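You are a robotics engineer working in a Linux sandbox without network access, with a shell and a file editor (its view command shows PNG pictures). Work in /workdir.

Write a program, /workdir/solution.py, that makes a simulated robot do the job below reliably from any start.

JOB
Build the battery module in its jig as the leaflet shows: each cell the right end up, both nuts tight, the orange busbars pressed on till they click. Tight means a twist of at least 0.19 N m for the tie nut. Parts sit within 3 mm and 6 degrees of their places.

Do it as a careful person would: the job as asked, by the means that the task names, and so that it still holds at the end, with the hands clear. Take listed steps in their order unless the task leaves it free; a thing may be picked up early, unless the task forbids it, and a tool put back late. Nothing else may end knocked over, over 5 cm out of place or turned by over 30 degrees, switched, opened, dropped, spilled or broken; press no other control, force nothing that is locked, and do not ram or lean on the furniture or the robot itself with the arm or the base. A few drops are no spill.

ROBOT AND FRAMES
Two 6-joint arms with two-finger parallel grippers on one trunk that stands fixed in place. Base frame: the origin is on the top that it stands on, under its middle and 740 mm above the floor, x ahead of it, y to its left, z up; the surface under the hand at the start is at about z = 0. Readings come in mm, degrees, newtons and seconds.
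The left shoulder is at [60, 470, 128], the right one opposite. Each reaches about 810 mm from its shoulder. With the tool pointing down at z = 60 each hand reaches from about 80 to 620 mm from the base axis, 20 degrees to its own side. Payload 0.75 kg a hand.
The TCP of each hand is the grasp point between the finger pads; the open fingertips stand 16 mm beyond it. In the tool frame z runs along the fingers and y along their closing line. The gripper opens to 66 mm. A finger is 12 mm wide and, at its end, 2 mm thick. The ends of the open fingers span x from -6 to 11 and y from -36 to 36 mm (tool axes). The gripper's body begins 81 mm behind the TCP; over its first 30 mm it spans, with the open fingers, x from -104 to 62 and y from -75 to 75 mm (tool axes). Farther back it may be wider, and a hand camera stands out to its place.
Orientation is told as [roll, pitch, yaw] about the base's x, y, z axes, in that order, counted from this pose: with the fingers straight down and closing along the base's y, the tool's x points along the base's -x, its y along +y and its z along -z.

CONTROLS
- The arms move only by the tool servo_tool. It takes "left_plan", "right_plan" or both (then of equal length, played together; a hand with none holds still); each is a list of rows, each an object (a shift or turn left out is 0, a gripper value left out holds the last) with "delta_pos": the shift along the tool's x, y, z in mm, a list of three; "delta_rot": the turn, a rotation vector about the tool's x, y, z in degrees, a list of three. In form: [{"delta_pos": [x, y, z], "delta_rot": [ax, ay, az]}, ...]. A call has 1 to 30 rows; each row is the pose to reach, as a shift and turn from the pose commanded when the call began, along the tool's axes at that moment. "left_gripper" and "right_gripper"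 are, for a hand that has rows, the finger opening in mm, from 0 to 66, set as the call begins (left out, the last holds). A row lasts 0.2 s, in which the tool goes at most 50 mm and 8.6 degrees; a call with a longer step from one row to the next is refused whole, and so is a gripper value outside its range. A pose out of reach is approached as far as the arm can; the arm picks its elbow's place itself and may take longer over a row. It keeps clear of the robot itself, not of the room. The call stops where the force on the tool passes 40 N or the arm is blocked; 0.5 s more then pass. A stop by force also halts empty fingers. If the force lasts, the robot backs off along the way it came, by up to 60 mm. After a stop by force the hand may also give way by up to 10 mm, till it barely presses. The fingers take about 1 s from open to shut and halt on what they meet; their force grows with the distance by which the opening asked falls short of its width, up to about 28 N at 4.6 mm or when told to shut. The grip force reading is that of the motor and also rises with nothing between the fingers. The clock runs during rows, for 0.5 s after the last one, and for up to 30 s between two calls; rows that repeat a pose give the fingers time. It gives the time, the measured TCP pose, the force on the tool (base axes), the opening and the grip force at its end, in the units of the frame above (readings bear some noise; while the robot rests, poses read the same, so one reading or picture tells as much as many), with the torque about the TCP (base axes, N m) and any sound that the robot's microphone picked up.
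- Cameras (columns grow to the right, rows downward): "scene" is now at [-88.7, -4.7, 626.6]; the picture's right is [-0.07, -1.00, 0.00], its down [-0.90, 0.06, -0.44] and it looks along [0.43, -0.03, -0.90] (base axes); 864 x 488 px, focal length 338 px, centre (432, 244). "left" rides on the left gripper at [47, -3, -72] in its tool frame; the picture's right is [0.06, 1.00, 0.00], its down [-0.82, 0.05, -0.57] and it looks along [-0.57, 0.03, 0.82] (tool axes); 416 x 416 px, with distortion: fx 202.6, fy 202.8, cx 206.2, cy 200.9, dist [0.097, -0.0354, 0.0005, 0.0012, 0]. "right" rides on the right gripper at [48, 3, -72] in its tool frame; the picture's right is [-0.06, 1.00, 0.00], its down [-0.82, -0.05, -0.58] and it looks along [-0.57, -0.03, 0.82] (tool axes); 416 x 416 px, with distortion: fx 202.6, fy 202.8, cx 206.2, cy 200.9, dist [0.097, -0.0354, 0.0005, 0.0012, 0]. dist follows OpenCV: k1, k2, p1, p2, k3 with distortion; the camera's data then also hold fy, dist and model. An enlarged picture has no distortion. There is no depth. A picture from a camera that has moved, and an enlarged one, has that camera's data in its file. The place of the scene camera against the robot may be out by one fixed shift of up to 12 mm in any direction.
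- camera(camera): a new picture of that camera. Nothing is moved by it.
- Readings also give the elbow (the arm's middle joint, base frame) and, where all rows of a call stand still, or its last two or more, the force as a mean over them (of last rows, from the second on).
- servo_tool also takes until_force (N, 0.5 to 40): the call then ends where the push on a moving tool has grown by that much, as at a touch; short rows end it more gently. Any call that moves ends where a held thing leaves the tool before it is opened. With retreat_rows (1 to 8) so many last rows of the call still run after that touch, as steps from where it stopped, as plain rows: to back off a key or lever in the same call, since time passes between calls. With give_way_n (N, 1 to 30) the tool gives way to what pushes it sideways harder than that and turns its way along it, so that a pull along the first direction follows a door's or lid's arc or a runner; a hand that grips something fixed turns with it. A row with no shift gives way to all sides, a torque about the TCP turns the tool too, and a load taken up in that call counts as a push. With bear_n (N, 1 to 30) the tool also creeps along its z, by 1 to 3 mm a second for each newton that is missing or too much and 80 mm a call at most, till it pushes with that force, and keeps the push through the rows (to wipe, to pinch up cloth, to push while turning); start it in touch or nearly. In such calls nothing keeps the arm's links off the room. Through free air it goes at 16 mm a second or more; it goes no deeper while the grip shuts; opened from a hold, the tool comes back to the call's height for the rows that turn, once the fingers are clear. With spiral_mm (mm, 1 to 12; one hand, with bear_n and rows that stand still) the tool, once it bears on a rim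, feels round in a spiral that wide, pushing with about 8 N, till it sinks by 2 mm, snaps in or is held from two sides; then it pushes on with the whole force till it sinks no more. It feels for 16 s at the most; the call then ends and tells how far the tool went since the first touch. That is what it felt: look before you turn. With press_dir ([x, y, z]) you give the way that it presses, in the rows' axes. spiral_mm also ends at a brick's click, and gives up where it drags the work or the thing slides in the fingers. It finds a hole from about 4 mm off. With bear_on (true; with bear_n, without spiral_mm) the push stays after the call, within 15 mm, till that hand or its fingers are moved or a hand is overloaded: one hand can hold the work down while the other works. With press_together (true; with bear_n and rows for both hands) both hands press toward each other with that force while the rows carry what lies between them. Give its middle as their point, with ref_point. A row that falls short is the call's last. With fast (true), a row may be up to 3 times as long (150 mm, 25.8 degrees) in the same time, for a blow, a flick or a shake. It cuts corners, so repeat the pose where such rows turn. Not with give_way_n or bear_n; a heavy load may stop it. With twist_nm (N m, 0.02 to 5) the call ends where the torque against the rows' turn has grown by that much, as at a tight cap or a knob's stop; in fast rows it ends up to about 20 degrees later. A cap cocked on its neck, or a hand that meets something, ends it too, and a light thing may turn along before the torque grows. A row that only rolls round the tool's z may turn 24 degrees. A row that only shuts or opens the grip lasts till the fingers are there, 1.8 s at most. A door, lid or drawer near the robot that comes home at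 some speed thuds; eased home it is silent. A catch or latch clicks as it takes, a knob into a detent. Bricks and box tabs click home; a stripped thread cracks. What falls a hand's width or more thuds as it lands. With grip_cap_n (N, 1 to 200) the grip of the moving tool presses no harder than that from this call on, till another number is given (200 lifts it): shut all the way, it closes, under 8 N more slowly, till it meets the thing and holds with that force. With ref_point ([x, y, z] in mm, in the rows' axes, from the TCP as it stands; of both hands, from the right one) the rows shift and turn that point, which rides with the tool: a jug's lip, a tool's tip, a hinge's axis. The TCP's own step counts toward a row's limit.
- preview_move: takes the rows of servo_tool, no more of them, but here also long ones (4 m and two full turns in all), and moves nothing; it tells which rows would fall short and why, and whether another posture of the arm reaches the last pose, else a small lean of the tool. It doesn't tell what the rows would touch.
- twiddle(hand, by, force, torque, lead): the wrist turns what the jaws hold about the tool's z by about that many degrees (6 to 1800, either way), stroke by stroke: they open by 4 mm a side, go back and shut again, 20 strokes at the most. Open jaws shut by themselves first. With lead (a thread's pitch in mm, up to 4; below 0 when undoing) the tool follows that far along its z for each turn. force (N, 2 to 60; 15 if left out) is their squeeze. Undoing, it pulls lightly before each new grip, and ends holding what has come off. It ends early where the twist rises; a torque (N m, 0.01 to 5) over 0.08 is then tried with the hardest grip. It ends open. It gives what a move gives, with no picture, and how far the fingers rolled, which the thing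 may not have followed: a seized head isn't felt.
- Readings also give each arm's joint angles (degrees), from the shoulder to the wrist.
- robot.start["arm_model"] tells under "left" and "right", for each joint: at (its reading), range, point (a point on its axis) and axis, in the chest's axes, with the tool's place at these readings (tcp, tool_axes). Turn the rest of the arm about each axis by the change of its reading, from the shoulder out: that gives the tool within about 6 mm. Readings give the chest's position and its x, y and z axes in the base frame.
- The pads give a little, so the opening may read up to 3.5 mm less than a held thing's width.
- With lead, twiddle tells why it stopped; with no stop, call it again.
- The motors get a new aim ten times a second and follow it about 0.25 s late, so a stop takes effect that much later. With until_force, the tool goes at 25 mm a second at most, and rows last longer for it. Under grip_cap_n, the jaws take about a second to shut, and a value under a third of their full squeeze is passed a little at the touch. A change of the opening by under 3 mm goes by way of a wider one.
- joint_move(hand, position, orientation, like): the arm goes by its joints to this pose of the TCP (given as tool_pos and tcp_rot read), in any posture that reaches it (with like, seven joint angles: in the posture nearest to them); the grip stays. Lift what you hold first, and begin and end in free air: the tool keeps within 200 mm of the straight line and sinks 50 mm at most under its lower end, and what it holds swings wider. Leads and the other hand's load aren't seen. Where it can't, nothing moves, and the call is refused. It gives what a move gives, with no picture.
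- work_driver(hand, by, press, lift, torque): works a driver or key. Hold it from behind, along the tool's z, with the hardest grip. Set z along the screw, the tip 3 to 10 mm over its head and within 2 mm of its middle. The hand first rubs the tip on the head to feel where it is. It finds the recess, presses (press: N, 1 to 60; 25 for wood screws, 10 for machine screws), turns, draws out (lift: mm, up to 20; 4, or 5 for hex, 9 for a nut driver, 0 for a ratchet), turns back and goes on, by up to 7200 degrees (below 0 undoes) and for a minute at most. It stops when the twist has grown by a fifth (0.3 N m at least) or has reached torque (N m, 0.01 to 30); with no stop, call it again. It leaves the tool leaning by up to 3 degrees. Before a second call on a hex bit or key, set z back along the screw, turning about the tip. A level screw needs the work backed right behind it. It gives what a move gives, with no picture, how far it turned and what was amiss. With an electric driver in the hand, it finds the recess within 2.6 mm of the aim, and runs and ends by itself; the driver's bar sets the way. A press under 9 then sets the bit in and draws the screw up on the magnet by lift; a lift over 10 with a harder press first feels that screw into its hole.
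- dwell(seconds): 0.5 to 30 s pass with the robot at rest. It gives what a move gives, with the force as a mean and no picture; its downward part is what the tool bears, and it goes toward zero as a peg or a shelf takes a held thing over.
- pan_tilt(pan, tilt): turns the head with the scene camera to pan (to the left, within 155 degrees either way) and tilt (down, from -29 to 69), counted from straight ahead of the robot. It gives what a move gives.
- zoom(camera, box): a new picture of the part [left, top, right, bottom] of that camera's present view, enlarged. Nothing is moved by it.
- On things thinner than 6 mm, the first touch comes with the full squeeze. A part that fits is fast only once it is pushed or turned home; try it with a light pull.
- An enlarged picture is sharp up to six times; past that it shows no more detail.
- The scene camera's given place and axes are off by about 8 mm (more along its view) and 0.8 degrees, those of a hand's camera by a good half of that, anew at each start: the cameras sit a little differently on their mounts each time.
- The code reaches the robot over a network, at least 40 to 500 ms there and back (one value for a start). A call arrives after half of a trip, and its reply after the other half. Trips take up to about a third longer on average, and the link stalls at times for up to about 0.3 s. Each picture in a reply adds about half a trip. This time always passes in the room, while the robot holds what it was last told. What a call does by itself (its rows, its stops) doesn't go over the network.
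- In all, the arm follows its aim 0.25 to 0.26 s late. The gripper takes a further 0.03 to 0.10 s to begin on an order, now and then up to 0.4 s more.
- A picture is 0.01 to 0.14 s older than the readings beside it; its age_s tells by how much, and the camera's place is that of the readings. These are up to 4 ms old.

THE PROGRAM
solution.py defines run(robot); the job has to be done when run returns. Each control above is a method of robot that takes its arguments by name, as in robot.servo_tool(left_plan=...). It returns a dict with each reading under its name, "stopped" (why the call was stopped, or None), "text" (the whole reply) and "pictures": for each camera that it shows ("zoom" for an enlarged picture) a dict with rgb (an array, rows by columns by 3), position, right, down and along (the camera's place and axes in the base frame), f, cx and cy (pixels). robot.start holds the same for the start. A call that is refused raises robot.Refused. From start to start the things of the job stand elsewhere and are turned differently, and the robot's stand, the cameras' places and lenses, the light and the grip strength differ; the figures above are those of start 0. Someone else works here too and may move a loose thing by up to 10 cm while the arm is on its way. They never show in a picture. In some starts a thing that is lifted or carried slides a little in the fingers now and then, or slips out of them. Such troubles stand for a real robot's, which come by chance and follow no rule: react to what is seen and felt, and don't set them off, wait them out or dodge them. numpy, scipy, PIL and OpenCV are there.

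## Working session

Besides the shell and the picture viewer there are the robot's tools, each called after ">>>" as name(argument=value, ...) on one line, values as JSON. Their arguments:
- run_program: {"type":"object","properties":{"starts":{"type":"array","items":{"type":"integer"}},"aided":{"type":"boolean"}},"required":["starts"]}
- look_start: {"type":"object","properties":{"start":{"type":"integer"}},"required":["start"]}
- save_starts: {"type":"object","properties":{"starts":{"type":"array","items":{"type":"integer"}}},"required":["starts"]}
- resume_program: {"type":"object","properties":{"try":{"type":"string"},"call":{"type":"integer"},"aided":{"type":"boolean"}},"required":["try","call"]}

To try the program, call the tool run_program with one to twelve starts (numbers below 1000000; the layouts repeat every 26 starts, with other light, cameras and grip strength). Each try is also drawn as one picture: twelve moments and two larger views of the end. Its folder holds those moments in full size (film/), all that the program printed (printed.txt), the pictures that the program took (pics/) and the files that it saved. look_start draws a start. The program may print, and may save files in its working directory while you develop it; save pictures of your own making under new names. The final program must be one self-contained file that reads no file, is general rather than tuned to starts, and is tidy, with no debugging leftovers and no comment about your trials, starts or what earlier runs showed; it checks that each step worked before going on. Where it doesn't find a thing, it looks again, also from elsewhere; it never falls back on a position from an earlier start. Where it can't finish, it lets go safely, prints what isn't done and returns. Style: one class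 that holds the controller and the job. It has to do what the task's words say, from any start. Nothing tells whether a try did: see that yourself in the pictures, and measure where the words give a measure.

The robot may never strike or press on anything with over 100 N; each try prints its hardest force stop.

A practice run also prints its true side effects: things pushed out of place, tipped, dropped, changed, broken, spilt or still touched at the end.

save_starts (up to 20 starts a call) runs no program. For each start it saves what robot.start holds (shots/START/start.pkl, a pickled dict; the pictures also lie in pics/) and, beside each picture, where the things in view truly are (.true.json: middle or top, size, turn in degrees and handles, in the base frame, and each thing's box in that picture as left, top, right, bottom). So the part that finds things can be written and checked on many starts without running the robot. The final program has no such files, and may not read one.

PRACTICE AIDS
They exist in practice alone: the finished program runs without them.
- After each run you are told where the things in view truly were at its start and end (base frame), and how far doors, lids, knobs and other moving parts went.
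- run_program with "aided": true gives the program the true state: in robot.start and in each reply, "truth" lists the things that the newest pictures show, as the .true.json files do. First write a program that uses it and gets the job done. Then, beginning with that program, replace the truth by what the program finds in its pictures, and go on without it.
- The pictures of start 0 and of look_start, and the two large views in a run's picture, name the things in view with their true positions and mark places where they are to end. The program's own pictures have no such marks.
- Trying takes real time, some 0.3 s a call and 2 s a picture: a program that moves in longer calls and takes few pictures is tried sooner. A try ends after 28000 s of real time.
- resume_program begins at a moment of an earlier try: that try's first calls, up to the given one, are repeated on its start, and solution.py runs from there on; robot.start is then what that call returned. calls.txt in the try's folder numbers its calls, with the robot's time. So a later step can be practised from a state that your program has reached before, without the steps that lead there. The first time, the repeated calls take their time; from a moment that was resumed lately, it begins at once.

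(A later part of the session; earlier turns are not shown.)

```bash
cd /workdir && cat src/a_geom.py src/b_vision.py src/b2_fit.py
```

```text
"""Builds the battery module in its jig, in the leaflet's order.

Every part has a model of its edges.  One Kalman filter holds the poses of the parts and the errors
of the arms and cameras, and each picture corrects it by matching those edges.  The arms are steered
joint by joint, with a lead that takes up their friction.  Lengths are in mm, angles in degrees.
"""
import itertools
from collections import Counter
from types import SimpleNamespace as Record

import cv2
import numpy as np
from scipy.spatial import ConvexHull
from scipy.spatial.transform import Rotation

X, Y, Z = np.eye(3)
DOWN = np.diag([-1.0, 1.0, -1.0])  # the tool's axes at roll = pitch = yaw = 0
RAD = np.pi / 180


# ---------------------------------------------------------------- poses (4 x 4 matrices)

def norm(v):
    return float(np.linalg.norm(v))


def skew(v):
    return np.array([[0, -v[2], v[1]], [v[2], 0, -v[0]], [-v[1], v[0], 0.0]])


def rot(vector):
    angle = norm(vector)
    K = skew(vector) / max(angle, 1e-12)
    return np.eye(3) + np.sin(angle * RAD) * K + (1 - np.cos(angle * RAD)) * K @ K


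def pose(at=(0, 0, 0), axes=None, yaw=0.0):
    T = np.eye(4)
    T[:3, :3] = rot(yaw * Z) if axes is None else axes
    T[:3, 3] = at
    return T


def inv(T):
    return pose(-T[:3, :3].T @ T[:3, 3], T[:3, :3].T)


def apply(T, points):
    return np.asarray(points, float) @ T[:3, :3].T + T[:3, 3]


def nudge(T, step):
    """T shifted by step[:3] and turned about its own origin by step[3:], in the outer axes."""
    return pose(T[:3, 3] + step[:3], rot(step[3:]) @ T[:3, :3])


def gap(A, B):
    """The step that nudges B onto A."""
    turn = Rotation.from_matrix(A[:3, :3] @ B[:3, :3].T).as_rotvec(degrees=True)
    return np.r_[A[:3, 3] - B[:3, 3], turn]


def lever(arm):
    """Turns a step about one point into the same step about a point that lies `arm` further."""
    L = np.eye(6)
    L[:3, 3:] = -skew(arm) * RAD
    return L


def turned(R):
    """Turns a step into other axes."""
    return np.kron(np.eye(2), R)


def raised(T, height):
    return pose(T[:3, 3] + height * Z, T[:3, :3])


def heading(v):
    return float(np.degrees(np.arctan2(v[1], v[0])))


def wrap(angle):
    return (angle + 180.0) % 360.0 - 180.0


def lean(T):
    """The angle between the z axis of T and the upright."""
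    return float(np.degrees(np.arccos(np.clip(T[2, 2], -1, 1))))


# ---------------------------------------------------------------- edge models
# A row of a model: point, direction, own side, the face's normal, the other face's normal (only for
# an edge that counts as an outline), tint, the least cosine at which the face can be seen, and whether
# the edge is sure to show.

LIGHT, DARK, RED, WARM, GREEN = range(5)  # what an edge's own side has more of


def edge_rows(points, along, inward, face, other, tint, least=0.12):
    n = len(points)
    vectors = [np.broadcast_to(v, (n, 3)) for v in (points, along, inward, face, other)]
    return np.hstack(vectors + [np.tile([tint, least, 1.0], (n, 1))])


def faint(rows):
    return np.c_[rows[:, :17], np.zeros(len(rows))]


def line(a, b, inward, face, tint, other=(0, 0, 0), step=3.0):
    a, b = np.array(a, float), np.array(b, float)
    n = max(2, round(norm(b - a) / step))
    return edge_rows(a + np.outer((np.arange(n) + 0.5) / n, b - a), (b - a) / norm(b - a), inward, face, other, tint)


def ring(centre, r, tint, n=20, face=Z, rim=False, least=0.12, own=-1):
    """The edge of a disc, or with no face that of a flank; as a rim, it counts only where it is an outline."""
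    a = np.arange(n) * 2 * np.pi / n
    out = np.c_[np.cos(a), np.sin(a), 0 * a]
    face = out if face is None else face
    return edge_rows(np.array(centre) + r * out, np.cross(Z, out), own * out, face, out * rim, tint, least)


def top(x, y, z, tint, sides='xXyY', step=3.0):
    """The edges of a rectangle that faces up; x and X name its low and high side in x."""
    ends = {'x': ((x[0], y[0]), (x[0], y[1]), X), 'X': ((x[1], y[0]), (x[1], y[1]), -X),
            'y': ((x[0], y[0]), (x[1], y[0]), Y), 'Y': ((x[0], y[1]), (x[1], y[1]), -Y)}
    return np.vstack([line((*a, z), (*b, z), inward, Z, tint, step=step) for a, b, inward in map(ends.get, sides)])


def outline(x, y, z, tint, skip='', step=3.0):
    """The outline of a box, without the edges of the faces named in skip."""
    span, axes, names, rows = (x, y, z), np.eye(3), ('xX', 'yY', 'zZ'), []
    for k, i, j in ((0, 1, 2), (1, 2, 0), (2, 0, 1)):
        for a, b in ((0, 0), (0, 1), (1, 0), (1, 1)):
            if names[i][a] not in skip and names[j][b] not in skip:
                ends = [axes[i] * span[i][a] + axes[j] * span[j][b] + axes[k] * end for end in span[k]]
                one, two = axes[i] * (2 * a - 1), axes[j] * (2 * b - 1)
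                rows.append(line(*ends, -(one + two), one, tint, two, step))
    return np.vstack(rows)


def box(x, y, z):
    return np.array([(a, b, c) for a in x for b in y for c in z], float)


def cylinder(x, r, z):
    return np.array([(x + r * np.cos(a), r * np.sin(a), c) for a in np.arange(12) * np.pi / 6 for c in z])


def model(edges, solids, flanks=(), marks=(), bevel=0.15):
    """Edges, convex solids (as corners), flanks of upright cylinders as (x, radius, heights, tint),
    and marks that tell its ends apart, as (points, whether they are red)."""
    return Record(rows=np.vstack(edges), flanks=flanks, marks=marks, bevel=bevel, corners=np.vstack(solids),
                  planes=[np.unique(ConvexHull(s).equations.round(5), axis=0) for s in solids])


def hidden(shape, eye, points, grow):
    """Which points lie behind the shape's solids (grown by so many mm), seen from the eye."""
    result = np.zeros(len(points), bool)
    for planes in shape.planes:
        rate = (points - eye) @ planes[:, :3].T
        t = (grow - planes[:, :3] @ eye - planes[:, 3]) / np.where(abs(rate) < 1e-9, 1e-9, rate)
        result |= np.where(rate < 0, t, 0.0).max(1) < np.where(rate >= 0, t, 1.0).min(1)
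    return result


def depth_in(shape, points):
    """How deep each point lies in the shape's solids; below zero outside them."""
    return np.max([-(points @ planes[:, :3].T + planes[:, 3]).max(1) for planes in shape.planes], axis=0)


def facing(shape, eye):
    """Point, direction, own side, tint and sureness of the edge samples that the shape shows to the eye."""
    rows = shape.rows
    sight = eye - rows[:, :3]
    sight /= np.linalg.norm(sight, axis=1, keepdims=True)
    one, two = (sight * rows[:, 9:12]).sum(1), (sight * rows[:, 12:15]).sum(1)
    is_outline = (one * two < 0) & (np.minimum(abs(one), abs(two)) > 0.03)
    found = [rows[np.where(rows[:, 12:15].any(1), is_outline, one > rows[:, 16])]]
    for x, r, heights, tint in shape.flanks:
        away = eye[:2] - (x, 0)
        for side in (-1, 1) if norm(away) > 1.8 * r else ():
            out = rot((heading(away) + side * np.arccos(r / norm(away)) / RAD) * Z)[:, 0]
            found.append(faint(edge_rows(x * X + r * out + np.outer(heights, Z), Z, -out, out, 0.0, tint)))
    rows = np.vstack(found)
    rows = rows[(rows[:, 16] > 0.5) | ~hidden(shape, eye, rows[:, :3], -0.6)]
    return rows[:, :3], rows[:, 3:6], rows[:, 6:9], rows[:, 15].astype(int), rows[:, 17] > 0


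# ---------------------------------------------------------------- pictures

def tints(rgb):
    """How light, dark, red, warm and green the colours are."""
    r, g, b = rgb[..., 0], rgb[..., 1], rgb[..., 2]
    total = r + g + b + 30.0
    light = np.log(total)
    return np.stack([light, -light, 2.5 * (r - g) / total, 2.5 * (r - b) / total, 2.0 * (2 * g - r - b) / total], -1)


def camera_pose(picture):
    axes = np.array([picture[k] for k in ('right', 'down', 'along')], float).T
    return pose(picture['position'], Rotation.from_matrix(axes).as_matrix())


def make_view(picture):
    """A picture without distortion, made ready for matching."""
    rgb = cv2.GaussianBlur(picture['rgb'].astype(np.float32), (0, 0), 0.6)
    return Record(rgb=rgb, tints=tints(rgb), size=np.array(rgb.shape[1::-1]), f=picture['f'],
                  centre=np.array([picture['cx'], picture['cy']]) - 0.5, told=camera_pose(picture))


def project(view, points):
    """Pixels of points that are given in the camera's axes."""
    return points[..., :2] / np.maximum(points[..., 2:], 1.0) * view.f + view.centre


def in_picture(view, points, margin=3):
    pixels = project(view, points)
    return (points[..., 2] > 10) & (pixels > margin).all(-1) & (pixels < view.size - 1 - margin).all(-1)


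def pixels_at(view, layer, points):
    """What a layer of a view holds at some points in the camera's axes."""
    u = np.clip(np.rint(project(view, points)).astype(int), 0, view.size - 1)
    return layer[u[..., 1], u[..., 0]]


def frame_around(view, points, most):
    """A box of the view's own shape around points in the camera's axes, enlarging by `most` at the most."""
    pixels = np.clip(project(view, points), 0, view.size)
    low, high = pixels.min(0), pixels.max(0)
    size = view.size * np.clip(((high - low) / view.size).max(), 1 / most, 1.0)
    corner = np.clip((low + high - size) / 2, 0, view.size - size)
    return [int(v) for v in np.r_[corner, corner + size]]


def edge_normals(view, points, along, inward):
    """Unit normals of edges in the picture, pointing to their own side."""
    pixels = project(view, points)
    step = project(view, points + 0.1 * along) - pixels
    normals = step[:, ::-1] * (1, -1) / (np.linalg.norm(step, axis=1, keepdims=True) + 1e-12)
    return normals * np.sign(((project(view, points + 0.1 * inward) - pixels) * normals).sum(1))[:, None]


def contrast(view, pixels, normals, tint, width):
    """For each set of pixels, how clearly the picture has the expected edges there."""
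    def tint_at(spots):
        u = np.clip(np.rint(spots).astype(int), 0, view.size - 1)
        return view.tints[u[..., 1], u[..., 0], tint]
    return np.clip(tint_at(pixels + width * normals) - tint_at(pixels - width * normals), -0.1, 0.3).mean(-1)


def find_edges(view, pixels, normals, tint, reach):
    """Offsets of the three clearest fitting edges along each normal (nan where there is none)."""
    def colours(spots):
        u = spots.astype(np.float32)
        return cv2.remap(view.rgb, u[..., 0], u[..., 1], cv2.INTER_LINEAR, borderMode=cv2.BORDER_REPLICATE)
    steps = np.arange(-reach - 3.0, reach + 3.1, 0.5)
    spots = pixels[:, None] + normals[:, None] * steps[None, :, None]
    side = normals[:, None, ::-1] * (0.8, -0.8)
    rgb = (colours(spots) + colours(spots + side) + colours(spots - side)) / 3
    own = np.take_along_axis(tints(rgb), tint[:, None, None], 2)[..., 0]
    rise = own[:, 6:] - own[:, :-6]
    peak = np.zeros_like(rise, bool)
    peak[:, 1:-1] = (rise[:, 1:-1] >= rise[:, :-2]) & (rise[:, 1:-1] > rise[:, 2:])
    score = np.where(peak & (rise > 0.08), rise, 0.0)
    best = np.argsort(-score, axis=1)[:, :3]
    strength = np.take_along_axis(score, best, 1)
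    # The exact place is where the colour itself changes fastest.
    rows = np.arange(len(pixels))[:, None]
    swing = rgb[rows, best + 6] - rgb[rows, best]
    near = np.clip(best[..., None] + np.arange(-1, 8), 1, len(steps) - 2)
    slope = ((rgb[rows[..., None], near + 1] - rgb[rows[..., None], near - 1]) * swing[:, :, None]).sum(3)
    weight = np.maximum(slope - 0.5 * slope.max(2, keepdims=True), 0.0) + 1e-9
    return np.where(strength > 0.3 * strength[:, :1], (weight * steps[near]).sum(2) / weight.sum(2), np.nan)


def search_table(view, camera, shape, level, area, yaws, grid=2.0):
    """Places where a shape may stand at a level within an area, best first, as (score, pose)."""
    rows = shape.rows[(abs(shape.rows[:, 5]) < 0.1) & (shape.rows[:, 11] + shape.rows[:, 14] > 0.5) & (shape.rows[:, 17] > 0)]
    rows = rows[np.linspace(0, len(rows) - 1, min(len(rows), 110)).astype(int)]
    pad = int(np.linalg.norm(rows[:, :2], axis=1).max() / grid) + 2
    xs, ys = (np.arange(low - pad * grid, high + pad * grid, grid) for low, high in area)
    nx, ny = len(xs) - 2 * pad, len(ys) - 2 * pad
    layers, slopes = {}, {}

    def slope(height, tint, sector):
        if (height, tint) not in layers:
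            points = apply(inv(camera), np.stack(np.meshgrid(xs, ys, [level + height], indexing='ij'), -1)[:, :, 0])
            u = project(view, points).astype(np.float32)
            smooth = cv2.GaussianBlur(view.tints[..., tint], (0, 0), max(0.3, 0.4 * grid * view.f / camera[2, 3]))
            flat = cv2.remap(smooth, u[..., 0], u[..., 1], cv2.INTER_LINEAR, borderMode=cv2.BORDER_REPLICATE)
            layers[height, tint] = np.float32(np.gradient(flat)) * 2 * in_picture(view, points)
        if (height, tint, sector) not in slopes:
            gx, gy = layers[height, tint]
            c, s = np.float32(np.cos(sector * np.pi / 8)), np.float32(np.sin(sector * np.pi / 8))
            slopes[height, tint, sector] = np.clip(c * gx + s * gy - 0.5 * abs(s * gx - c * gy), -0.05, 0.25)
        return slopes[height, tint, sector]

    best, best_yaw = np.full((nx, ny), -1.0, np.float32), np.zeros((nx, ny))
    for yaw in yaws:
        R, score = rot(yaw * Z), np.zeros((nx, ny), np.float32)
        for row in rows:
            i, j = np.rint((R @ row[:3])[:2] / grid).astype(int) + pad
            score += slope(round(row[2]), int(row[15]), round(heading(R @ row[6:9]) / 22.5) % 16)[i:i + nx, j:j + ny]
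        best_yaw[score > best] = yaw
        best = np.maximum(best, score)
    peaks = np.argwhere(best == cv2.dilate(best, np.ones((9, 9), np.uint8)))
    peaks = peaks[np.argsort(-best[tuple(peaks.T)])[:24]]
    return [(best[i, j] / len(rows) / 0.25, pose((xs[i + pad], ys[j + pad], level), yaw=best_yaw[i, j]))
            for i, j in peaks]


def colour_masks(view):
    """Where a view is green, red and brassy."""
    red, warm, green = (view.tints[..., tint] for tint in (RED, WARM, GREEN))
    return np.dstack([(green > 0.3) & (red < 0), red > 0.4, (warm > 0.2) & (red > -0.2) & (red < 0.55 * warm)])


def search_colours(clues, probes, centre, span):
    """Score and pose at which a round part's probes best cover their colours in some views.

    The pose is sought within a span around a centre, both given as a place, a heading and a tilt.
    """
    random = np.random.default_rng(0)
    draws = centre + span * random.uniform(-1, 1, (800000 // len(probes), 5))
    for spread in (5.0, 3.0, 2.0, 1.0, 0.5, 0.0):
        axes = Rotation.from_euler('ZY', draws[:, 3:] * (1, -1), degrees=True).as_matrix()
        points = draws[:, None, :3] + probes[:, :3] @ axes.transpose(0, 2, 1)
        colours = sum(pixels_at(clue.view, clue.colours, apply(clue.inward, points)) for clue in clues)
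        scores = (colours * probes[:, 3:]).sum((1, 2))
        best = np.argsort(-scores)[:60]
        found = scores[best[0]], pose(draws[best[0], :3], axes[best[0]])
        draws = np.repeat(draws[best], 150, axis=0) + spread * random.normal(size=(9000, 5)) * (1, 1, 1, 3, 2.5)
        draws[:, [2, 4]] = np.clip(draws, centre - span, centre + span)[:, [2, 4]]
    return found


def pixel_rates(view, points, origin):
    """How the pixels of a body's points move with a step of the body about its origin."""
    x, y, z = points.T
    by_point = view.f / z[:, None, None] * np.stack([np.c_[z / z, 0 * z, -x / z], np.c_[0 * z, z / z, -y / z]], 1)
    return np.concatenate([by_point, np.cross((points - origin)[:, None], by_point) * RAD], 2)


def rough_step(view, samples, start, cov):
    """The likely step from start that lays the edges best onto the picture, by a narrowing random search."""
    points, along, inward, tint, _ = (part[::len(part) // 120 + 1] for part in samples)
    points, R = apply(start, points), start[:3, :3]
    normals, pixels = edge_normals(view, points, along @ R.T, inward @ R.T), project(view, points)
    root = np.linalg.cholesky(cov)
    rates = pixel_rates(view, points, start[:3, 3]) @ root
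    across = np.einsum('ni,nij->nj', normals, rates)
    power, axes = np.linalg.eigh(across.T @ across / len(points))
    spread, rates = np.sqrt(np.maximum(power, 1e-9)), rates @ axes
    if spread.max() < 1.0:
        return np.zeros(6)
    random = np.random.default_rng(0)
    draws = 1.4 * random.normal(size=(4000 if spread.max() > 5 else 800, 6)) * np.minimum(spread / 3, 1)
    draws[0] = 0
    for width in (4.0, 3.0, 2.5, 2.0, 1.5)[0 if spread.max() > 5 else 2:]:
        moved = pixels + (draws @ rates.reshape(-1, 6).T).reshape(len(draws), -1, 2)
        best = draws[np.argsort(0.001 * (draws ** 2).sum(1) - contrast(view, moved, normals, tint, width))[:30]]
        jitter = random.normal(size=(900, 6)) * np.minimum(0.5 * width / spread, 0.5)
        draws = np.vstack([best, np.repeat(best, 30, axis=0) + jitter])
    return root @ axes @ best[0]


def fit_pose(view, samples, start, cov, bevel):
    """Fits a body's pose in the camera's axes, given its expected pose and that pose's covariance.

    Gives the step from start, what the picture alone says about that step (information and pull), and
    the share of the sure edge samples that found their edge.  As the light on its bevels makes a body look
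    a little fatter or thinner, a common offset of its edges is fitted too.
    """
    points, along, inward, tint, sure = samples
    step, stiffness = rough_step(view, samples, start, cov), np.linalg.inv(cov)
    tolerance = max(1.0, 0.35 * view.f / np.median(apply(start, points)[:, 2]))
    swell = 0.0
    for reach in tolerance * np.array([4.0, 3.0, 2.0, 2.0]):
        T = nudge(start, step)
        seen, R = apply(T, points), T[:3, :3]
        normals = edge_normals(view, seen, along @ R.T, inward @ R.T)
        rates = np.einsum('ni,nij->nj', normals, pixel_rates(view, seen, T[:3, 3]))
        by_swell = view.f / seen[:, 2]
        offsets = np.nan_to_num(find_edges(view, project(view, seen), normals, tint, reach), nan=99.0)
        offsets += (rates @ step)[:, None]
        for _ in range(4):
            misses = offsets - (rates @ step + by_swell * swell)[:, None]
            nearest = np.arange(len(misses)), abs(misses).argmin(1)
            miss, offset = misses[nearest], offsets[nearest]
            weight = np.maximum(1 - (miss / reach) ** 2, 0) ** 2 * min(1.0, 80 / len(miss)) / (0.5 * tolerance) ** 2
            to_swell = weight * by_swell / (weight @ by_swell ** 2 + 1 / bevel ** 2)
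            weighted = weight[:, None] * (rates - np.outer(by_swell, to_swell @ rates))
            information, pull = weighted.T @ rates, weighted.T @ offset
            step = np.linalg.solve(information + stiffness, pull)
            swell = to_swell @ (offset - rates @ step)
    hit, lengthwise = abs(miss) < tolerance, abs(along[:, 0]) > 0.7
    shares = [hit[group].mean() + 0.2 for group in (sure & lengthwise, sure & ~lengthwise) if group.sum() > 5]
    return Record(step=step, information=information, pull=pull, share=min([hit[sure].mean()] + shares),
                  surprise=np.sqrt(step @ stiffness @ step))
```

```bash
cd /workdir && cat src/d_kin.py src/e_core.py
```

```text
# ---------------------------------------------------------------- the arms

JOINTS = [0, 1, 3, 4, 5, 6]  # the entries of a joint reading that move
# How far each joint trails its aim, to begin with, by the terms of lag_terms; and how unsure that is.
LAG = np.array([[0, 0, 0.16, 0], [0.09, 0.18, 0.21, 0.1], [0, 0.1, 0.15, 0.05], [0, 0, 0.17, 0], [0, 0, 0.2, 0], [0, 0, 0.2, 0]])
LAG_DOUBT = np.array([[0.05, 0, 0.05, 0], [0.3, 0.05, 0.1, 0.03], [0.3, 0.1, 0.1, 0.03], [0.05, 0.3, 0.05, 0], [0.1, 0.5, 0.05, 0], [0.05, 0, 0.05, 0]])
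LEAN_BACK = 14.0  # of the left upper arm, which has a wall behind it
LEAST_BEND = 22.0  # of the elbow
PAD = np.array([2.5, 0.0, 10.0])  # where the fingers hold, in the tool's frame
CREEP, SLIDE = [0.3, 0.1, 0.3, 0.15, 0.7, 0.15], [4.0, 0.3, 4.0, 0.7, 8.0, 0.7]  # how a load may move in the fingers
WOBBLE = np.array([0.7, 0.7, 0.7, 0.25, 0.25, 0.25])  # the part of the tool's error that changes with the posture
WOBBLE_RANGE = 250.0  # over so long a move it changes
CLEAR_HEIGHT = 125.0  # above everything that stands on the table
AWKWARD = 14.0  # a strain from which on a small part is first brought nearer
TRIES = 8
LEAST_SHARE = 0.5  # of a body's edges that a picture has to show


def make_chain(description, chest, lean_back):
    def column(key):
        return np.array(description[key], float)[JOINTS]
    low, high = column('range').T + [[3.0], [-3.0]]
    low[1:3] = -lean_back, LEAST_BEND
    axes = Rotation.from_matrix(np.array(description['tool_axes']).T).as_matrix()
    return Record(rest=column('at'), low=low, high=high, points=column('point') + chest,
                  axes=column('axis') / np.linalg.norm(column('axis'), axis=1, keepdims=True),
                  tool=pose(np.add(description['tcp'], chest), axes))


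def forward(chain, q):
    """The tool's pose at these joint angles, and its step for a degree of each joint."""
    T, points, axes = np.eye(4), [], []
    for point, axis, angle in zip(chain.points, chain.axes, q - chain.rest):
        points.append(apply(T, point))
        axes.append(T[:3, :3] @ axis)
        R = rot(axis * angle)
        T = T @ pose(point - R @ point, R)
    T = T @ chain.tool
    return T, np.c_[np.cross(axes, T[:3, 3] - points) * RAD, axes].T


def lag_terms(chain, q, ways, mass):
    """What a joint's lag is made of: a constant, the weight it bears, and friction, which grows with that weight."""
    T, rates = forward(chain, q)
    weight = sum(share * (lever(-back * T[:3, 2]) @ rates)[2] for share, back in ((0.3, 200), (1.0, 110), (mass, 0)))
    weight = weight / (100 * RAD) - 1.2 * np.sin((q[1] + 11.3) * RAD) * (np.arange(6) == 1)
    return np.c_[np.ones(6), weight, ways, ways * abs(weight)]


def inverse(chain, goal, q):
    """Joint angles near q that bring the tool as near to the goal as the joints' ranges let it come."""
    for _ in range(25):
        T, rates = forward(chain, q)
        miss, free = gap(goal, T), np.ones(6, bool)
        for _ in range(2):
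            step = np.linalg.solve((rates * free).T @ (rates * free) + 1e-3 * np.eye(6), (rates * free).T @ miss)
            free &= ~((q <= chain.low) & (step < 0) | (q >= chain.high) & (step > 0))
        q = np.clip(q + step / max(1.0, abs(step).max() / 15), chain.low, chain.high)
        if abs(step).max() < 2e-3:
            break
    return q


def posture(chain, goal):
    """Joint angles for a goal, with the elbow up and the wrist not flipped."""
    q = np.array([0.0, 15.0, 80.0, 0.0, 85.0, 0.0])
    now, wanted = (heading(apply(T, -200 * Z) - chain.points[0]) for T in (forward(chain, q)[0], goal))
    q[0] = wrap(wanted - now) * chain.axes[0, 2]
    T, rates = forward(chain, q)
    q[5] = wrap(heading(goal[:3, 1]) - heading(T[:3, 1])) * rates[5, 5]
    return inverse(chain, goal, np.clip(q, chain.low, chain.high))


def straight(chain, q, goal, pace):
    """Joint angles along a straight move, `pace` mm apart at most."""
    start = forward(chain, q)[0]
    step, path = gap(goal, start), [q]
    count = int(max(norm(step[:3]) / pace, norm(step[3:]) / 4)) + 1
    for share in np.arange(1, count + 1) / count:
        path.append(inverse(chain, nudge(start, share * step), path[-1]))
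    return path[1:]


def swing(chain, start, end, underside):
    """Joint angles along a free move on which the points `underside` sink no lower than at its ends."""
    def lowest(T):
        return apply(T, underside)[:, 2].min()
    A, B = forward(chain, start)[0], forward(chain, end)[0]
    count = int(max(norm(A[:3, 3] - B[:3, 3]) / 30, abs(end - start).max() / 6)) + 1
    path = []
    for share in np.arange(1, count + 1) / count:
        q = start + share * (end - start)
        T = forward(chain, q)[0]
        path.append(inverse(chain, raised(T, (1 - share) * lowest(A) + share * lowest(B) - lowest(T)), q))
    return path


def within_steps(chain, aims):
    """The joint aims that follow the first, with more put in where a row would be too long."""
    filled = []
    for before, after in zip(aims, aims[1:]):
        step = gap(forward(chain, after)[0], forward(chain, before)[0])
        count = int(max(norm(step[:3]) / 46, norm(step[3:]) / 8)) + 1
        filled += [before + (after - before) * k / count for k in range(1, count + 1)]
    return filled


def read_pose(reply, name):
    axes = Rotation.from_euler('xyz', reply[name + '_tcp_rot'], degrees=True).as_matrix() @ DOWN
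    return pose(reply[name + '_tool_pos'], axes)


def row(shift=(0, 0, 0), turn=(0, 0, 0)):
    return {'delta_pos': [float(v) for v in shift], 'delta_rot': [float(v) for v in turn]}


def hand_pose(at, yaw, tilt=0.0):
    """The tool at a point with its camera toward yaw; a tilt leans the wrist toward that side."""
    return pose(at, rot((yaw + 180) * Z) @ DOWN @ rot(-tilt * Y))


def grip_pose(kind, side, tilt=0.0, shift=0.0):
    """The tool in the frame of a part that it holds.  A nut has to be on the tool's own axis."""
    return pose(yaw=side) @ hand_pose((shift, 0, KINDS[kind].pad), 0, tilt) @ pose(-PAD * (kind != 'nut', 1, 1))


def righting_grips(kind):
    """Cost and grip for each way of taking a fallen part, whose x axis points upward."""
    return [(cost, pose(yaw=180 * (tilt < 0)) @ hand_pose((0, 0, pad), 0, tilt) @ pose(-PAD))
            for cost, tilt, pad in KINDS[kind].righting]


def tilt_after(grip):
    """The tilt at which a part that is held in this way is set down."""
    return 0 if lean(grip) > 98 else 90 if lean(grip) > 20 else 180


def at_rest(kind, tilt):
    """A part on the table with its middle over the origin, tilted so that its x axis points upward."""
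    axes = rot(-tilt * Y)
    return pose(-axes[:, 2] * (1, 1, 0) * KINDS[kind].top / 2 - (MODELS[kind].corners @ axes[2]).min() * Z, axes)


def finger_points(opening):
    """Points on the backs of the two fingers, in the tool's frame."""
    wedge = [(3 + x * (5 + 0.28 * back), 1.8 + 0.42 * back, 16 - back) for x in (-1, 0, 1) for back in range(0, 53, 13)]
    points = np.vstack([wedge, box((-27, -7, 13, 33), (6, 27), (-38, -58))]) + opening / 2 * Y
    return np.vstack([points, points * (1, -1, 1)])


def is_small(part):
    return np.ptp(part.shape.corners[:, 0]) < 60


HAND = np.array([(x, y, -81.0) for x in (-104, -80, -55, -30, 0, 30, 62) for y in (-75, -50, -25, 0, 25, 50, 75)]
                + [(x, y, -60.0) for x in (35, 62) for y in (-15, 15)]
                + [(x, y, -38.0) for x in (-27, 33) for y in (-60, 60)]
                + [(x, y, z) for x in (-45, 45) for y in (-45, 45) for z in (-130.0, -180.0, -230.0)])


class Assembler:
    """Estimates where everything is, steers the arms and does the job."""

    def __init__(self, robot):
        self.robot = robot
        self.bodies, self.cov = [], np.zeros((0, 0))
        self.head = self.add_body('scene')
        self.arms = [self.add_arm(name, side) for name, side in (('left', 1), ('right', -1))]
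        self.parts, self.spare, self.doubted, self.tried = [], [], [], []
        self.todo, self.built, self.placed, self.clicked = list(LEAFLET), {}, None, False
        self.stand = self.add_body('stand')
        for camera in [self.head] + [arm.camera for arm in self.arms]:
            camera.lens = make_view(robot.start['pictures'][camera.kind])
        self.take_in(robot.start)

    # ------------------------------------------------------------ the filter
    # A body has a pose T in its parent's frame and six entries in the filter: a shift and a turn.

    def add_body(self, kind, parent=None, T=None, doubt=np.zeros(6)):
        size = len(self.cov)
        body = Record(kind=kind, slot=slice(size, size + 6), shape=MODELS.get(kind), arm=None, floor=-99.0,
                      fallen=False)
        self.bodies.append(body)
        self.cov = np.pad(self.cov, (0, 6))
        self.put(body, parent, np.eye(4) if T is None else T, doubt)
        return body

    def add_arm(self, name, side):
        start = self.robot.start
        chain = make_chain(start['arm_model'][name], start['chest position'], LEAN_BACK if side > 0 else 60.0)
        arm = Record(name=name, side=side, chain=chain, q=chain.rest, aim=chain.rest, load=None, opening=None,
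                     parked=False, stopped=True,
                     lag=LAG.copy(), lag_cov=np.array([np.diag(doubt ** 2) for doubt in LAG_DOUBT]), offsets=np.zeros(6))
        arm.sense = np.sign(chain.axes[5] @ chain.tool[:3, 2])  # of the last joint, about the tool's z
        arm.base = self.add_body('base', doubt=[1.0, 1.0, 1.0, 0.1, 0.1, 0.1])
        arm.joints = self.add_body('joints', arm.base, doubt=np.full(6, 1.5))
        arm.joints.arm = arm
        arm.tool = self.add_body('tool', arm.joints, doubt=WOBBLE)
        arm.fingers = self.add_body('fingers', arm.tool)
        mount = inv(read_pose(start, name)) @ camera_pose(start['pictures'][name])
        arm.camera = self.add_body(name, arm.tool, mount, [4.5, 4.5, 5.0, 0.6, 0.6, 0.6])
        return arm

    def put(self, body, parent, T, doubt):
        """Forgets what was known about a body's pose and begins anew."""
        body.parent, body.T = parent, T
        self.cov[body.slot] = self.cov[:, body.slot] = 0.0
        self.loosen(body, doubt)

    def loosen(self, body, doubt, pivot=None):
        """The body may have moved by so much, turning about a point of its parent's frame or about its origin."""
        rates = np.eye(6) if pivot is None else lever(body.T[:3, 3] - pivot)
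        self.cov[body.slot, body.slot] += rates @ np.diag(np.square(doubt)) @ rates.T

    def locate(self, body):
        """A body's pose in the base frame, and its step for each entry of the filter."""
        if body is None:
            return np.eye(4), np.zeros((6, len(self.cov)))
        outer, rates = self.locate(body.parent)
        inner, own = forward(body.arm.chain, body.arm.q + body.arm.offsets) if body.arm else (body.T, np.eye(6))
        T = outer @ inner
        rates = lever(T[:3, 3] - outer[:3, 3]) @ rates
        rates[:, body.slot] += turned(outer[:3, :3]) @ own
        return T, rates

    def where(self, body):
        return self.locate(body)[0]

    def between(self, frame, body):
        """Like locate, but in the frame of another body."""
        (A, by_frame), (B, by_body) = self.locate(frame), self.locate(body)
        return inv(A) @ B, turned(A[:3, :3].T) @ (by_body - lever(B[:3, 3] - A[:3, 3]) @ by_frame)

    def hand_over(self, body, parent):
        """From now on the body moves with another parent."""
        T, rates = self.between(parent, body)
        change = np.eye(len(self.cov))
        change[body.slot] = rates
        body.parent, body.T, self.cov = parent, T, change @ self.cov @ change.T

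    def correct(self, rates, information, pull, noise):
        """Takes in a measurement of six values that change with the filter's entries at these rates."""
        shared = self.cov @ rates.T
        gain = shared @ np.linalg.inv(np.eye(6) + information @ (rates @ shared + noise))
        self.cov = self.cov - gain @ information @ shared.T
        self.cov = (self.cov + self.cov.T) / 2
        for body, step in zip(self.bodies, (gain @ pull).reshape(-1, 6)):
            if body.arm:
                body.arm.offsets = body.arm.offsets + step
            else:
                body.T = nudge(body.T, step)

    def moved_to(self, arm, T, near):
        """Notes a reading of the tool's pose; the part of its error that depends on the posture fades."""
        q = inverse(arm.chain, T, near)
        step = gap(T, forward(arm.chain, arm.q)[0])
        keep = np.exp(-(norm(step[:3]) + 2 * norm(step[3:])) / WOBBLE_RANGE)
        arm.q, arm.tool.T = q, nudge(np.eye(4), keep * gap(arm.tool.T, np.eye(4)))
        self.cov[arm.tool.slot] *= keep
        self.cov[:, arm.tool.slot] *= keep
        self.loosen(arm.tool, WOBBLE * np.sqrt(1 - keep ** 2))

    # ------------------------------------------------------------ seeing

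    def picture(self, camera, points=None):
        """A view from a camera, enlarged around the given points of the base frame."""
        box = [0, 0, *camera.lens.size.tolist()]
        if points is not None:
            box = frame_around(camera.lens, apply(inv(self.where(camera)), points), 5.0 if camera is self.head else 2.0)
        view = make_view(self.robot.zoom(camera=camera.kind, box=box)['pictures']['zoom'])
        view.camera = camera
        return view

    def in_sight(self, view, body, points):
        """Which of a body's points are in a view, with nothing else that is known in front of them."""
        camera, points = self.where(view.camera), apply(self.where(body), points)
        shown = in_picture(view, apply(inv(camera), points)) & (points[:, 2] > body.floor)
        for other in self.parts + [arm.fingers for arm in self.arms]:
            if other is not body and shown.any():
                inward = inv(self.where(other))
                eye, ends = apply(inward, camera[:3, 3]), apply(inward, points[shown])
                if other.kind == body.kind == 'busbar':  # an edge does not show against the same colour either
                    ends = 2 * ends - eye
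                shown[shown] = ~hidden(other.shape, eye, ends, 1.0)
        return shown

    def has_marks(self, view, body, T):
        """Whether a loose body that lies at T in the camera's axes has its colours at the right ends."""
        for points, red in body.shape.marks if body.parent is None else ():
            points = points[self.in_sight(view, body, points) & ~hidden(body.shape, inv(T)[:3, 3], points, -0.6)]
            if len(points) > 3 and (np.median(pixels_at(view, view.tints[..., RED], apply(T, points))) > 0.18) != red:
                return False
        return True

    def fit(self, view, body, within=None):
        """Looks for a body where it is expected in a view, or only within so many mm (across the view) and degrees."""
        expected, rates = self.between(view.camera, body)
        samples = facing(body.shape, inv(expected)[:3, 3])
        shown = self.in_sight(view, body, samples[0])
        if body.kind == 'plate' and body.parent and body.parent is view.camera.parent:  # seen end-on
            shown &= abs(samples[1][:, 0]) > 0.7
        samples = [column[shown] for column in samples]
        samples[4] |= body.fallen and body.kind != 'nut'  # a lying cell shows little but its flanks
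        if samples[4].sum() < 14:
            return None
        noise = np.diag(np.square([0.1 + 0.0005 * norm(expected[:3, 3])] * 3 + [0.1] * 3))
        depth = np.outer(expected[:3, 3], expected[:3, 3])
        noise[:3, :3] += depth * (0.003 * (view.camera is self.head)) ** 2
        if body.kind == 'plate' and body.parent and body.parent.kind == 'tool':
            blind = [0, 9, 0, 9, 0, 9] if view.camera is self.head else [16, 0, 16, 0, 16, 0]  # side-on or end-on
            noise += turned(expected[:3, :3]) @ np.diag(blind) @ turned(expected[:3, :3]).T
        cov = rates @ self.cov @ rates.T + noise
        if within:
            cov = np.linalg.inv(np.linalg.inv(cov) + (np.eye(6) - np.pad(depth / depth.trace(), (0, 3))) / within ** 2)
        fit = fit_pose(view, samples, expected, cov, body.shape.bevel)
        fit.rates, fit.noise = rates, noise
        fit.good = fit.share > LEAST_SHARE and fit.surprise < 5.5 and self.has_marks(view, body, nudge(expected, fit.step))
        self.note_match(view, body, samples, expected, fit, fit.good)  #dev
        return fit

    def match(self, view, body, within=None):
        """Takes in what a view shows of a body: True if seen, False if not there, None if out of sight."""
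        fit = self.fit(view, body, within)
        if fit and fit.good:
            self.correct(fit.rates, fit.information, fit.pull, fit.noise)
        return fit and fit.good

    def around(self, part, margin=15.0):
        corners = part.shape.corners
        return apply(self.where(part), box(*np.c_[corners.min(0) - margin, corners.max(0) + margin]))

    def inspect(self, camera, part, points):
        """Whether a picture around some points shows a part; whatever else is near is matched too."""
        near = [other for other in self.parts if other is not part and other.kind != 'leaflet'
                and norm(self.where(other)[:3, 3] - points.mean(0)) < 170]
        landmarks = []
        if camera is self.head:
            self.loosen(camera, [1.5, 1.5, 1.5, 0.1, 0.1, 0.1])
            landmarks = [other for other in near if other.kind in ('jig', 'lower')]
        view = self.picture(camera, points)
        order = landmarks + [part] + [other for other in near if other not in landmarks]
        return [self.match(view, body) for body in order][len(landmarks)]

    # ------------------------------------------------------------ moving

    def take_in(self, reply):
        self.reply = reply
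        self.clicked |= any(word in reply['text'].partition('heard')[2] for word in ('snap', 'click'))
        for arm in self.arms:
            self.moved_to(arm, read_pose(reply, arm.name), np.array(reply[arm.name + '_joint angles'])[JOINTS])
            opening = reply[arm.name + '_grip_width']
            if arm.opening is None or abs(opening - arm.opening) > 0.2:
                arm.opening, arm.fingers.shape = opening, finger_model(opening)

    def call(self, control, **arguments):
        self.take_in(getattr(self.robot, control)(**arguments))
        return self.reply

    def as_read(self, arm, goal):
        """The pose that the arm reads when its tool truly is at the goal."""
        inner = inv(arm.base.T) @ goal @ inv(arm.tool.T)
        chain = Record(**{**vars(arm.chain), 'rest': arm.chain.rest - arm.offsets})
        return chain, inner

    def set_aim(self, arm):
        """Gives the arm a known aim again, about where it stands; rows count from the aim."""
        aim = self.lead(arm, arm.q, np.zeros(6)).clip(arm.chain.low, arm.chain.high)
        T = forward(arm.chain, aim)[0]
        angles = Rotation.from_matrix(T[:3, :3] @ DOWN).as_euler('xyz', degrees=True)
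        self.call('joint_move', hand=arm.name, position=T[:3, 3].tolist(), orientation=angles.tolist(),
                  like=np.insert(arm.q, 2, 0.0).tolist())
        arm.aim, arm.stopped = aim, False

    def play(self, arm, aims, opening=None):
        """Sends joint aims as rows; False if the arm was stopped on the way."""
        aims = within_steps(arm.chain, [arm.aim] + aims)
        grip = {} if opening is None else {arm.name + '_gripper': float(opening)}
        for first in range(0, len(aims), 20):
            inward, some = inv(forward(arm.chain, arm.aim)[0]), aims[first:first + 20]
            steps = [gap(inward @ forward(arm.chain, aim)[0], np.eye(4)) for aim in some]
            if not self.servo(arm, [row(step[:3], step[3:]) for step in steps], **grip):
                return False
            arm.aim = some[-1]
        return True

    def servo(self, arm, rows, **options):
        """One call of rows; after a stop, the arm's aim is where it stands."""
        reply = self.call('servo_tool', **{arm.name + '_plan': rows}, **options)
        stopped = reply['stopped'] or 'out of reach' in reply['text']
        if stopped:
            arm.aim, arm.stopped = arm.q, True
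        return not stopped

    def roll(self, arm, angle, **options):
        """Turns the tool about its z with the last joint alone; False if it was stopped."""
        aim, count = arm.aim + arm.sense * angle * np.eye(6)[5], int(abs(angle) / 20) + 1
        rows = [row(turn=angle * min(k / count, 1.0) * Z) for k in range(1, count + 2)]
        done = self.servo(arm, rows, **options)
        arm.aim = aim if done else arm.aim
        return done

    def lag_terms(self, arm, q, ways):
        return lag_terms(arm.chain, q, ways, KINDS[arm.load.kind].mass if arm.load else 0.0)

    def lead(self, arm, q, ways):
        """The aim at which joints that move these ways come to rest at q."""
        return q + (self.lag_terms(arm, q, ways) * arm.lag).sum(1)

    def follow(self, arm, path, opening=None, free=True):
        """Leads each joint along a path by as much as it trails; free moves also teach how much that is."""
        start, steps, arm.parked = arm.q, np.diff([arm.q] + path, axis=0), False
        ways = np.clip(steps * len(path) / 0.08, -1, 1)
        aims = [self.lead(arm, q, way) for q, way in zip([start] + path, [ways[0], *ways])]
        done = self.play(arm, aims + aims[-1:], opening)
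        self.note_move(arm, start, path[-1], ways[-1], free)  #dev
        if free and not done and arm.load and not self.holds(arm):
            raise RuntimeError('it has slipped out of the hand')
        if free and (not done or abs(path[-1] - arm.q).max() > 6):
            arm.stopped = True
            raise RuntimeError(f'the {arm.name} arm did not get where it was sent')
        touching = self.reply[arm.name + '_force'][2] > 11
        if free and touching and forward(arm.chain, arm.q)[0][2, 3] > forward(arm.chain, path[-1])[0][2, 3] + 5:
            raise RuntimeError(f'something is in the way of the {arm.name} hand')
        if free and not touching:
            terms = self.lag_terms(arm, arm.q, ways[-1])
            for lag, cov, term, miss in zip(arm.lag, arm.lag_cov, terms, path[-1] - arm.q):
                cov[0, 0] += 0.05 ** 2
                gain = cov @ term / (term @ cov @ term + 0.18 ** 2) * abs(term[2])
                lag += gain * np.clip(miss, -1.0, 1.0)
                cov -= np.outer(gain, term @ cov)

    def move(self, arm, goal, pace=20.0, free=True):
        """A straight move of the tool; one that is not free may touch something."""
        chain, inner = self.as_read(arm, goal)
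        self.follow(arm, straight(chain, arm.q, inner, pace), free=free)

    def lift(self, arm, height):
        """Up and out of touch."""
        self.move(arm, raised(self.where(arm.tool), height), 8.0, free=False)

    def settle(self, arm, goal, points, tolerance):
        """Moves again until some points of the tool's frame are where the goal has them."""
        for _ in range(8):
            miss = apply(self.where(arm.tool), points) - apply(goal, points)
            if np.linalg.norm(miss * (1, 1, 0.35), axis=1).max() < tolerance:
                return
            self.move(arm, goal)

    def travel(self, arm, goal, opening=None):
        """Up, across above everything on the table, and down."""
        if arm.stopped:
            self.set_aim(arm)
        chain, inner = self.as_read(arm, goal)
        load = [apply(arm.load.T, arm.load.shape.corners)] if arm.load else []
        points = np.vstack([arm.fingers.shape.corners] + load)

        def above(T):
            return raised(T, max(0.0, CLEAR_HEIGHT - apply(T, points)[:, 2].min()))
        up = straight(chain, arm.q, above(forward(chain, arm.q)[0]), 25.0)
        over = posture(chain, above(inner))
        self.follow(arm, up + swing(chain, up[-1], over, points) + straight(chain, over, inner, 20.0), opening)

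    def grip(self, arm, opening):
        self.play(arm, [arm.aim] * (5 if opening == 0 else 3), opening)

    def park(self, but=None):
        for arm in self.arms:
            if arm is not but and not arm.parked:
                self.travel(arm, hand_pose((330, 440 * arm.side, 230), 180))
                arm.parked = True
```

```bash
cd /workdir && cat devtail.py x2.py x8.py build.sh ev.sh lg.sh t45.py; ls runs | tail -20; df -h /workdir | tail -1
```

```text
# ================= development wrapper (not part of the final program)
import pickle, os, time
np.set_printoptions(precision=2, suppress=True, linewidth=170)
class Tally:
    def __init__(s, robot): s.r = robot; s.truth = None; s.n = 0; s.start = robot.start; s.Refused = robot.Refused; s.texts = open('replies.txt', 'w')
    def __getattr__(s, name):
        f = getattr(s.r, name)
        def g(**k):
            s.n += 1; r = f(**k)
            if 'truth' in r: s.truth = r['truth']['things'] if isinstance(r['truth'], dict) else r['truth']
            if name not in ('zoom', 'camera'):
                extra = [l for l in r['text'].split('\n') if not l.startswith(('left_', 'right_', 'chest', 'head pan', 't:', 'left joints allow', 'right joints allow'))]
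                if extra or r['stopped']: s.texts.write(f"{s.n} {name} {r['stopped']} {extra}\n"); s.texts.flush()
            return r
        return g
class Dev(Assembler):
    def __init__(s, robot):
        s.moves = []; s.views = []; s.log = open('log.txt', 'w'); s.cur = None; s.t0 = time.time(); os.makedirs('v', exist_ok=True)
        super().__init__(Tally(robot))
    def say(s, *a): print(f'[{s.robot.n}]', *a, file=s.log, flush=True)
    def note(s, *a): s.say('**', *a)
    def note_find(s, kind, grade, T, gs): s.say('found', kind, round(grade, 2), T[:3, 3], round(heading(T[:3, 0])))
    def picture(s, camera, points=None):
        s.flush(); view = super().picture(camera, points)
        s.cur = dict(n=s.robot.n, im=None, view=view, marks=[], cam=camera.kind, matches=[], q={a.name: a.q.copy() for a in s.arms},
                     load={a.name: a.load.kind if a.load else None for a in s.arms}, opening={a.name: a.opening for a in s.arms}, camT=s.where(camera))
        return view
    def flush(s):
        c, s.cur = s.cur, None
        if c is None: return
        v = c.pop('view'); sc = 1.5 if c['cam'] != 'scene' else 1
        raw = np.clip(v.rgb[:, :, ::-1], 0, 255).astype(np.uint8)
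        im = cv2.resize(raw, None, fx=sc, fy=sc, interpolation=cv2.INTER_CUBIC)
        for uv, col in c.pop('marks'):
            for u in uv:
                if np.all(np.abs(u) < 5000): cv2.circle(im, tuple(int(round(a)) for a in ((u + 0.5) * sc - 0.5) * 16), 12, col, -1, cv2.LINE_AA, 4)
        cv2.imwrite(f"v/{c['n']:04d}.jpg", im, [1, 85])
        c.update(f=v.f, centre=v.centre, told=v.told, im=cv2.imencode('.jpg', raw, [1, 96])[1]); s.views.append(c)
    def note_match(s, view, body, samples, expected, fit, found):
        T = nudge(expected, fit.step); R = s.where(view.camera)[:3, :3]
        s.say(f'   {view.camera.kind[0]} sees {body.kind}{body.slot.start // 6} {"ok" if found else "NO"} n={len(samples[0])} share={fit.share:.2f} surp={fit.surprise:.1f} step={turned(R) @ fit.step}')
        if s.cur and s.cur['view'] is view:
            s.cur['marks'].append((project(view, apply(T, samples[0])), (0, 255, 255) if found else (255, 0, 255)))
            s.cur['matches'].append(dict(kind=body.kind, id=body.slot.start // 6, found=found, T=T, expected=expected, info=fit.information, pull=fit.pull, share=fit.share, samples=samples, parent=body.parent.kind if body.parent else None))
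    def note_move(s, arm, start, goal, way, free):
        s.moves.append(dict(n=s.robot.n, arm=arm.name, start=start.copy(), goal=goal.copy(), q=arm.q.copy(), aim=arm.aim.copy(), way=way, free=free, load=arm.load.kind if arm.load else None,
                            force=np.r_[s.reply[arm.name + '_force'], s.reply[arm.name + '_moment']], lag=arm.lag.copy()))
        e = gap(forward(arm.chain, arm.q)[0], forward(arm.chain, goal)[0])
        s.say(f'{arm.name[0]} move {"" if free else "(contact) "}to {s.where(arm.tool)[:3, 3].round(1)} err={e} F={s.reply[arm.name + "_force"]} g={arm.opening} {s.reply["stopped"] or ""}')
    def note_clues(s, kinds, spot, clues, found):
        s.say('** scores', [round(float(f[0]), 1) for f in found])
        pickle.dump(dict(kinds=kinds, spot=spot, truth=s.robot.truth, clues=[dict(im=cv2.imencode('.jpg', np.clip(c.view.rgb[:, :, ::-1], 0, 255).astype(np.uint8), [1, 97])[1], f=c.view.f, centre=c.view.centre, inward=c.inward) for c in clues]), open(f'clues_{s.robot.n}.pkl', 'wb'))
    def state(s): return {k: v for k, v in vars(s).items() if k not in ('robot', 'log', 'moves', 'views', 'cur', 't0', 'reply')}
    def checkpoint(s, name):
        s.say('CHECKPOINT', name, f't={s.reply["t"]} real={time.time() - s.t0:.0f}')
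        lenses = [(c, c.lens) for c in [s.head] + [a.camera for a in s.arms]]
        for c, l in lenses: c.lens = Record(size=l.size, f=l.f, centre=l.centre)
        pickle.dump((s.robot.n, s.state(), {k: v for k, v in s.reply.items() if k != 'pictures'}), open(f'cp_{name}.pkl', 'wb'))
    def finish(s):
        s.flush(); pickle.dump(dict(moves=s.moves, views=s.views, chains={a.name: a.chain for a in s.arms}), open('dev.pkl', 'wb'))
        print(f'calls {s.robot.n} t={s.reply["t"]} real={time.time() - s.t0:.0f} cpu={time.process_time():.0f}')
def resumed(robot, path):
    s = Dev.__new__(Dev); n, state, s.reply = pickle.load(open(path, 'rb')); vars(s).update(state)
    s.moves = []; s.views = []; s.log = open('log.txt', 'w'); s.cur = None; s.t0 = time.time(); os.makedirs('v', exist_ok=True)
    s.robot = Tally(robot); s.robot.n = n
    for a in s.arms: a.fingers.shape = finger_model(a.opening)
    for b in s.bodies:
        if b.kind in MODELS: b.shape = MODELS[b.kind]
        vars(b).setdefault('fallen', False)
    return s
def run(robot):
    s = Dev(robot)
    try:
        s.build()
    finally:
        s.finish()
class Dropper(Dev):
    def feed_in(s, arm, place):
        k = len(LEAFLET) - len(s.todo)
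        if k in s.drops:
            s.drops.remove(k)
            goal = s.over(arm, s.seat(place), KINDS[place.kind].approach); T = s.where(arm.tool)
            low = apply(T, apply(arm.load.T, arm.load.shape.corners))[:, 2].min()
            way = (goal[:3, 3] - T[:3, 3]) * (1, 1, 0); extra = s.rng.uniform(3, 60)
            s.follow(arm, straight(*s.as_read(arm, raised(T, CLEAR_HEIGHT - low))[:1], arm.q, s.as_read(arm, pose(way / norm(way) * extra) @ raised(T, CLEAR_HEIGHT - low))[1], 25.0), free=False)
            s.grip(arm, 30); s.grip(arm, 0); s.say('** DROP', k, round(extra))
            raise RuntimeError('dropped on purpose')
        super().feed_in(arm, place)
    def note(s, *a):
        super().note(*a)
        if a[0] == 'stray' and s.robot.truth:
            t = min((t for t in s.robot.truth if 'module cell' in t['name']), key=lambda t: norm(a[3] - t['centre']))
            s.say('** truth', t['centre'], t['yaw'], t['tilt'])
def run(robot):
    s = Dropper(robot); s.rng = np.random.default_rng(int(robot.start['left_tool_pos'][0] * 10)); s.drops = [int(s.rng.integers(1, 7)), int(s.rng.integers(7, 13))]
    try:
        s.build()
    finally:
        s.finish()
#!/bin/sh
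# build.sh [tail files...] : concatenates the sources into solution.py
cd /workdir && cat src/a_geom.py src/b_vision.py src/b2_fit.py src/c_parts.py src/d_kin.py src/e_core.py src/f_job.py src/g_steps.py "$@" > solution.py && python -m py_compile solution.py
#!/bin/sh
# ev.sh run : events of stray handling
for f in /workdir/runs/$1*/log.txt; do echo "== $f"; awk '/\*\* (DROP|stray|truth|aside|MISHAP)|CHECKP/ {print; if ($0 ~ /stray/) s=2; next} /\*\* choice/ {if (NF>0) print $1,$3,$4,$5,$6,$7; next} s>0 && /sees/ {print; s=0} / found /{if (substr($1,2)+0>30) print}' $f | sed 's/\*\* //; s/a minus-up cell //; s/a plus-up cell //' | cut -c1-${2:-110} | awk '/CHECKP/{c=0; next} /DROP/{on=1} {print}' ; done
#!/bin/sh
# lg.sh run [from] [to] : compact log
f=$(ls -d /workdir/runs/$1* | head -1)/log.txt
awk -v a=${2:-0} -v b=${3:-99999} '{n=substr($1,2)+0; if(n>=a&&n<=b)print}' $f | cut -c1-175
import pickle,glob,sys,re
from solution import *
np.set_printoptions(precision=0,suppress=True,linewidth=170)
for d in sorted(glob.glob(f'runs/{sys.argv[1]}*')):
    last=None; out=[]
    L=open(d+'/log.txt').read().split('\n')
    for i,l in enumerate(L):
        if '** scores' in l:
            tr=L[i+2].split('truth')[1] if 'truth' in L[i+2] else '?'
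            if tr==last and tr!='?': continue
            last=tr
            v=np.array(re.findall(r'-?\d+\.?\d*',L[i+1].split('nut 0')[1]),float)
            m=[x for x in L[i+2:i+4] if 'sees nut' in x]
            print(d[-3:],l.split()[0],l.split('scores')[1],v[:3],'tilt',round(np.degrees(np.arccos(v[5]))),'| true',tr,'|',' '.join(m[0].split()[4:8]) if m else '')
046_start116
046_start78
047_start130
047_start131
047_start132
047_start133
047_start134
047_start135
047_start136
047_start137
047_start138
047_start139
047_start140
047_start142
048_start156
048_start157
048_start159
048_start161
048_start163
048_start166
/dev/vda        252G  8.3G   73G  11% /
```

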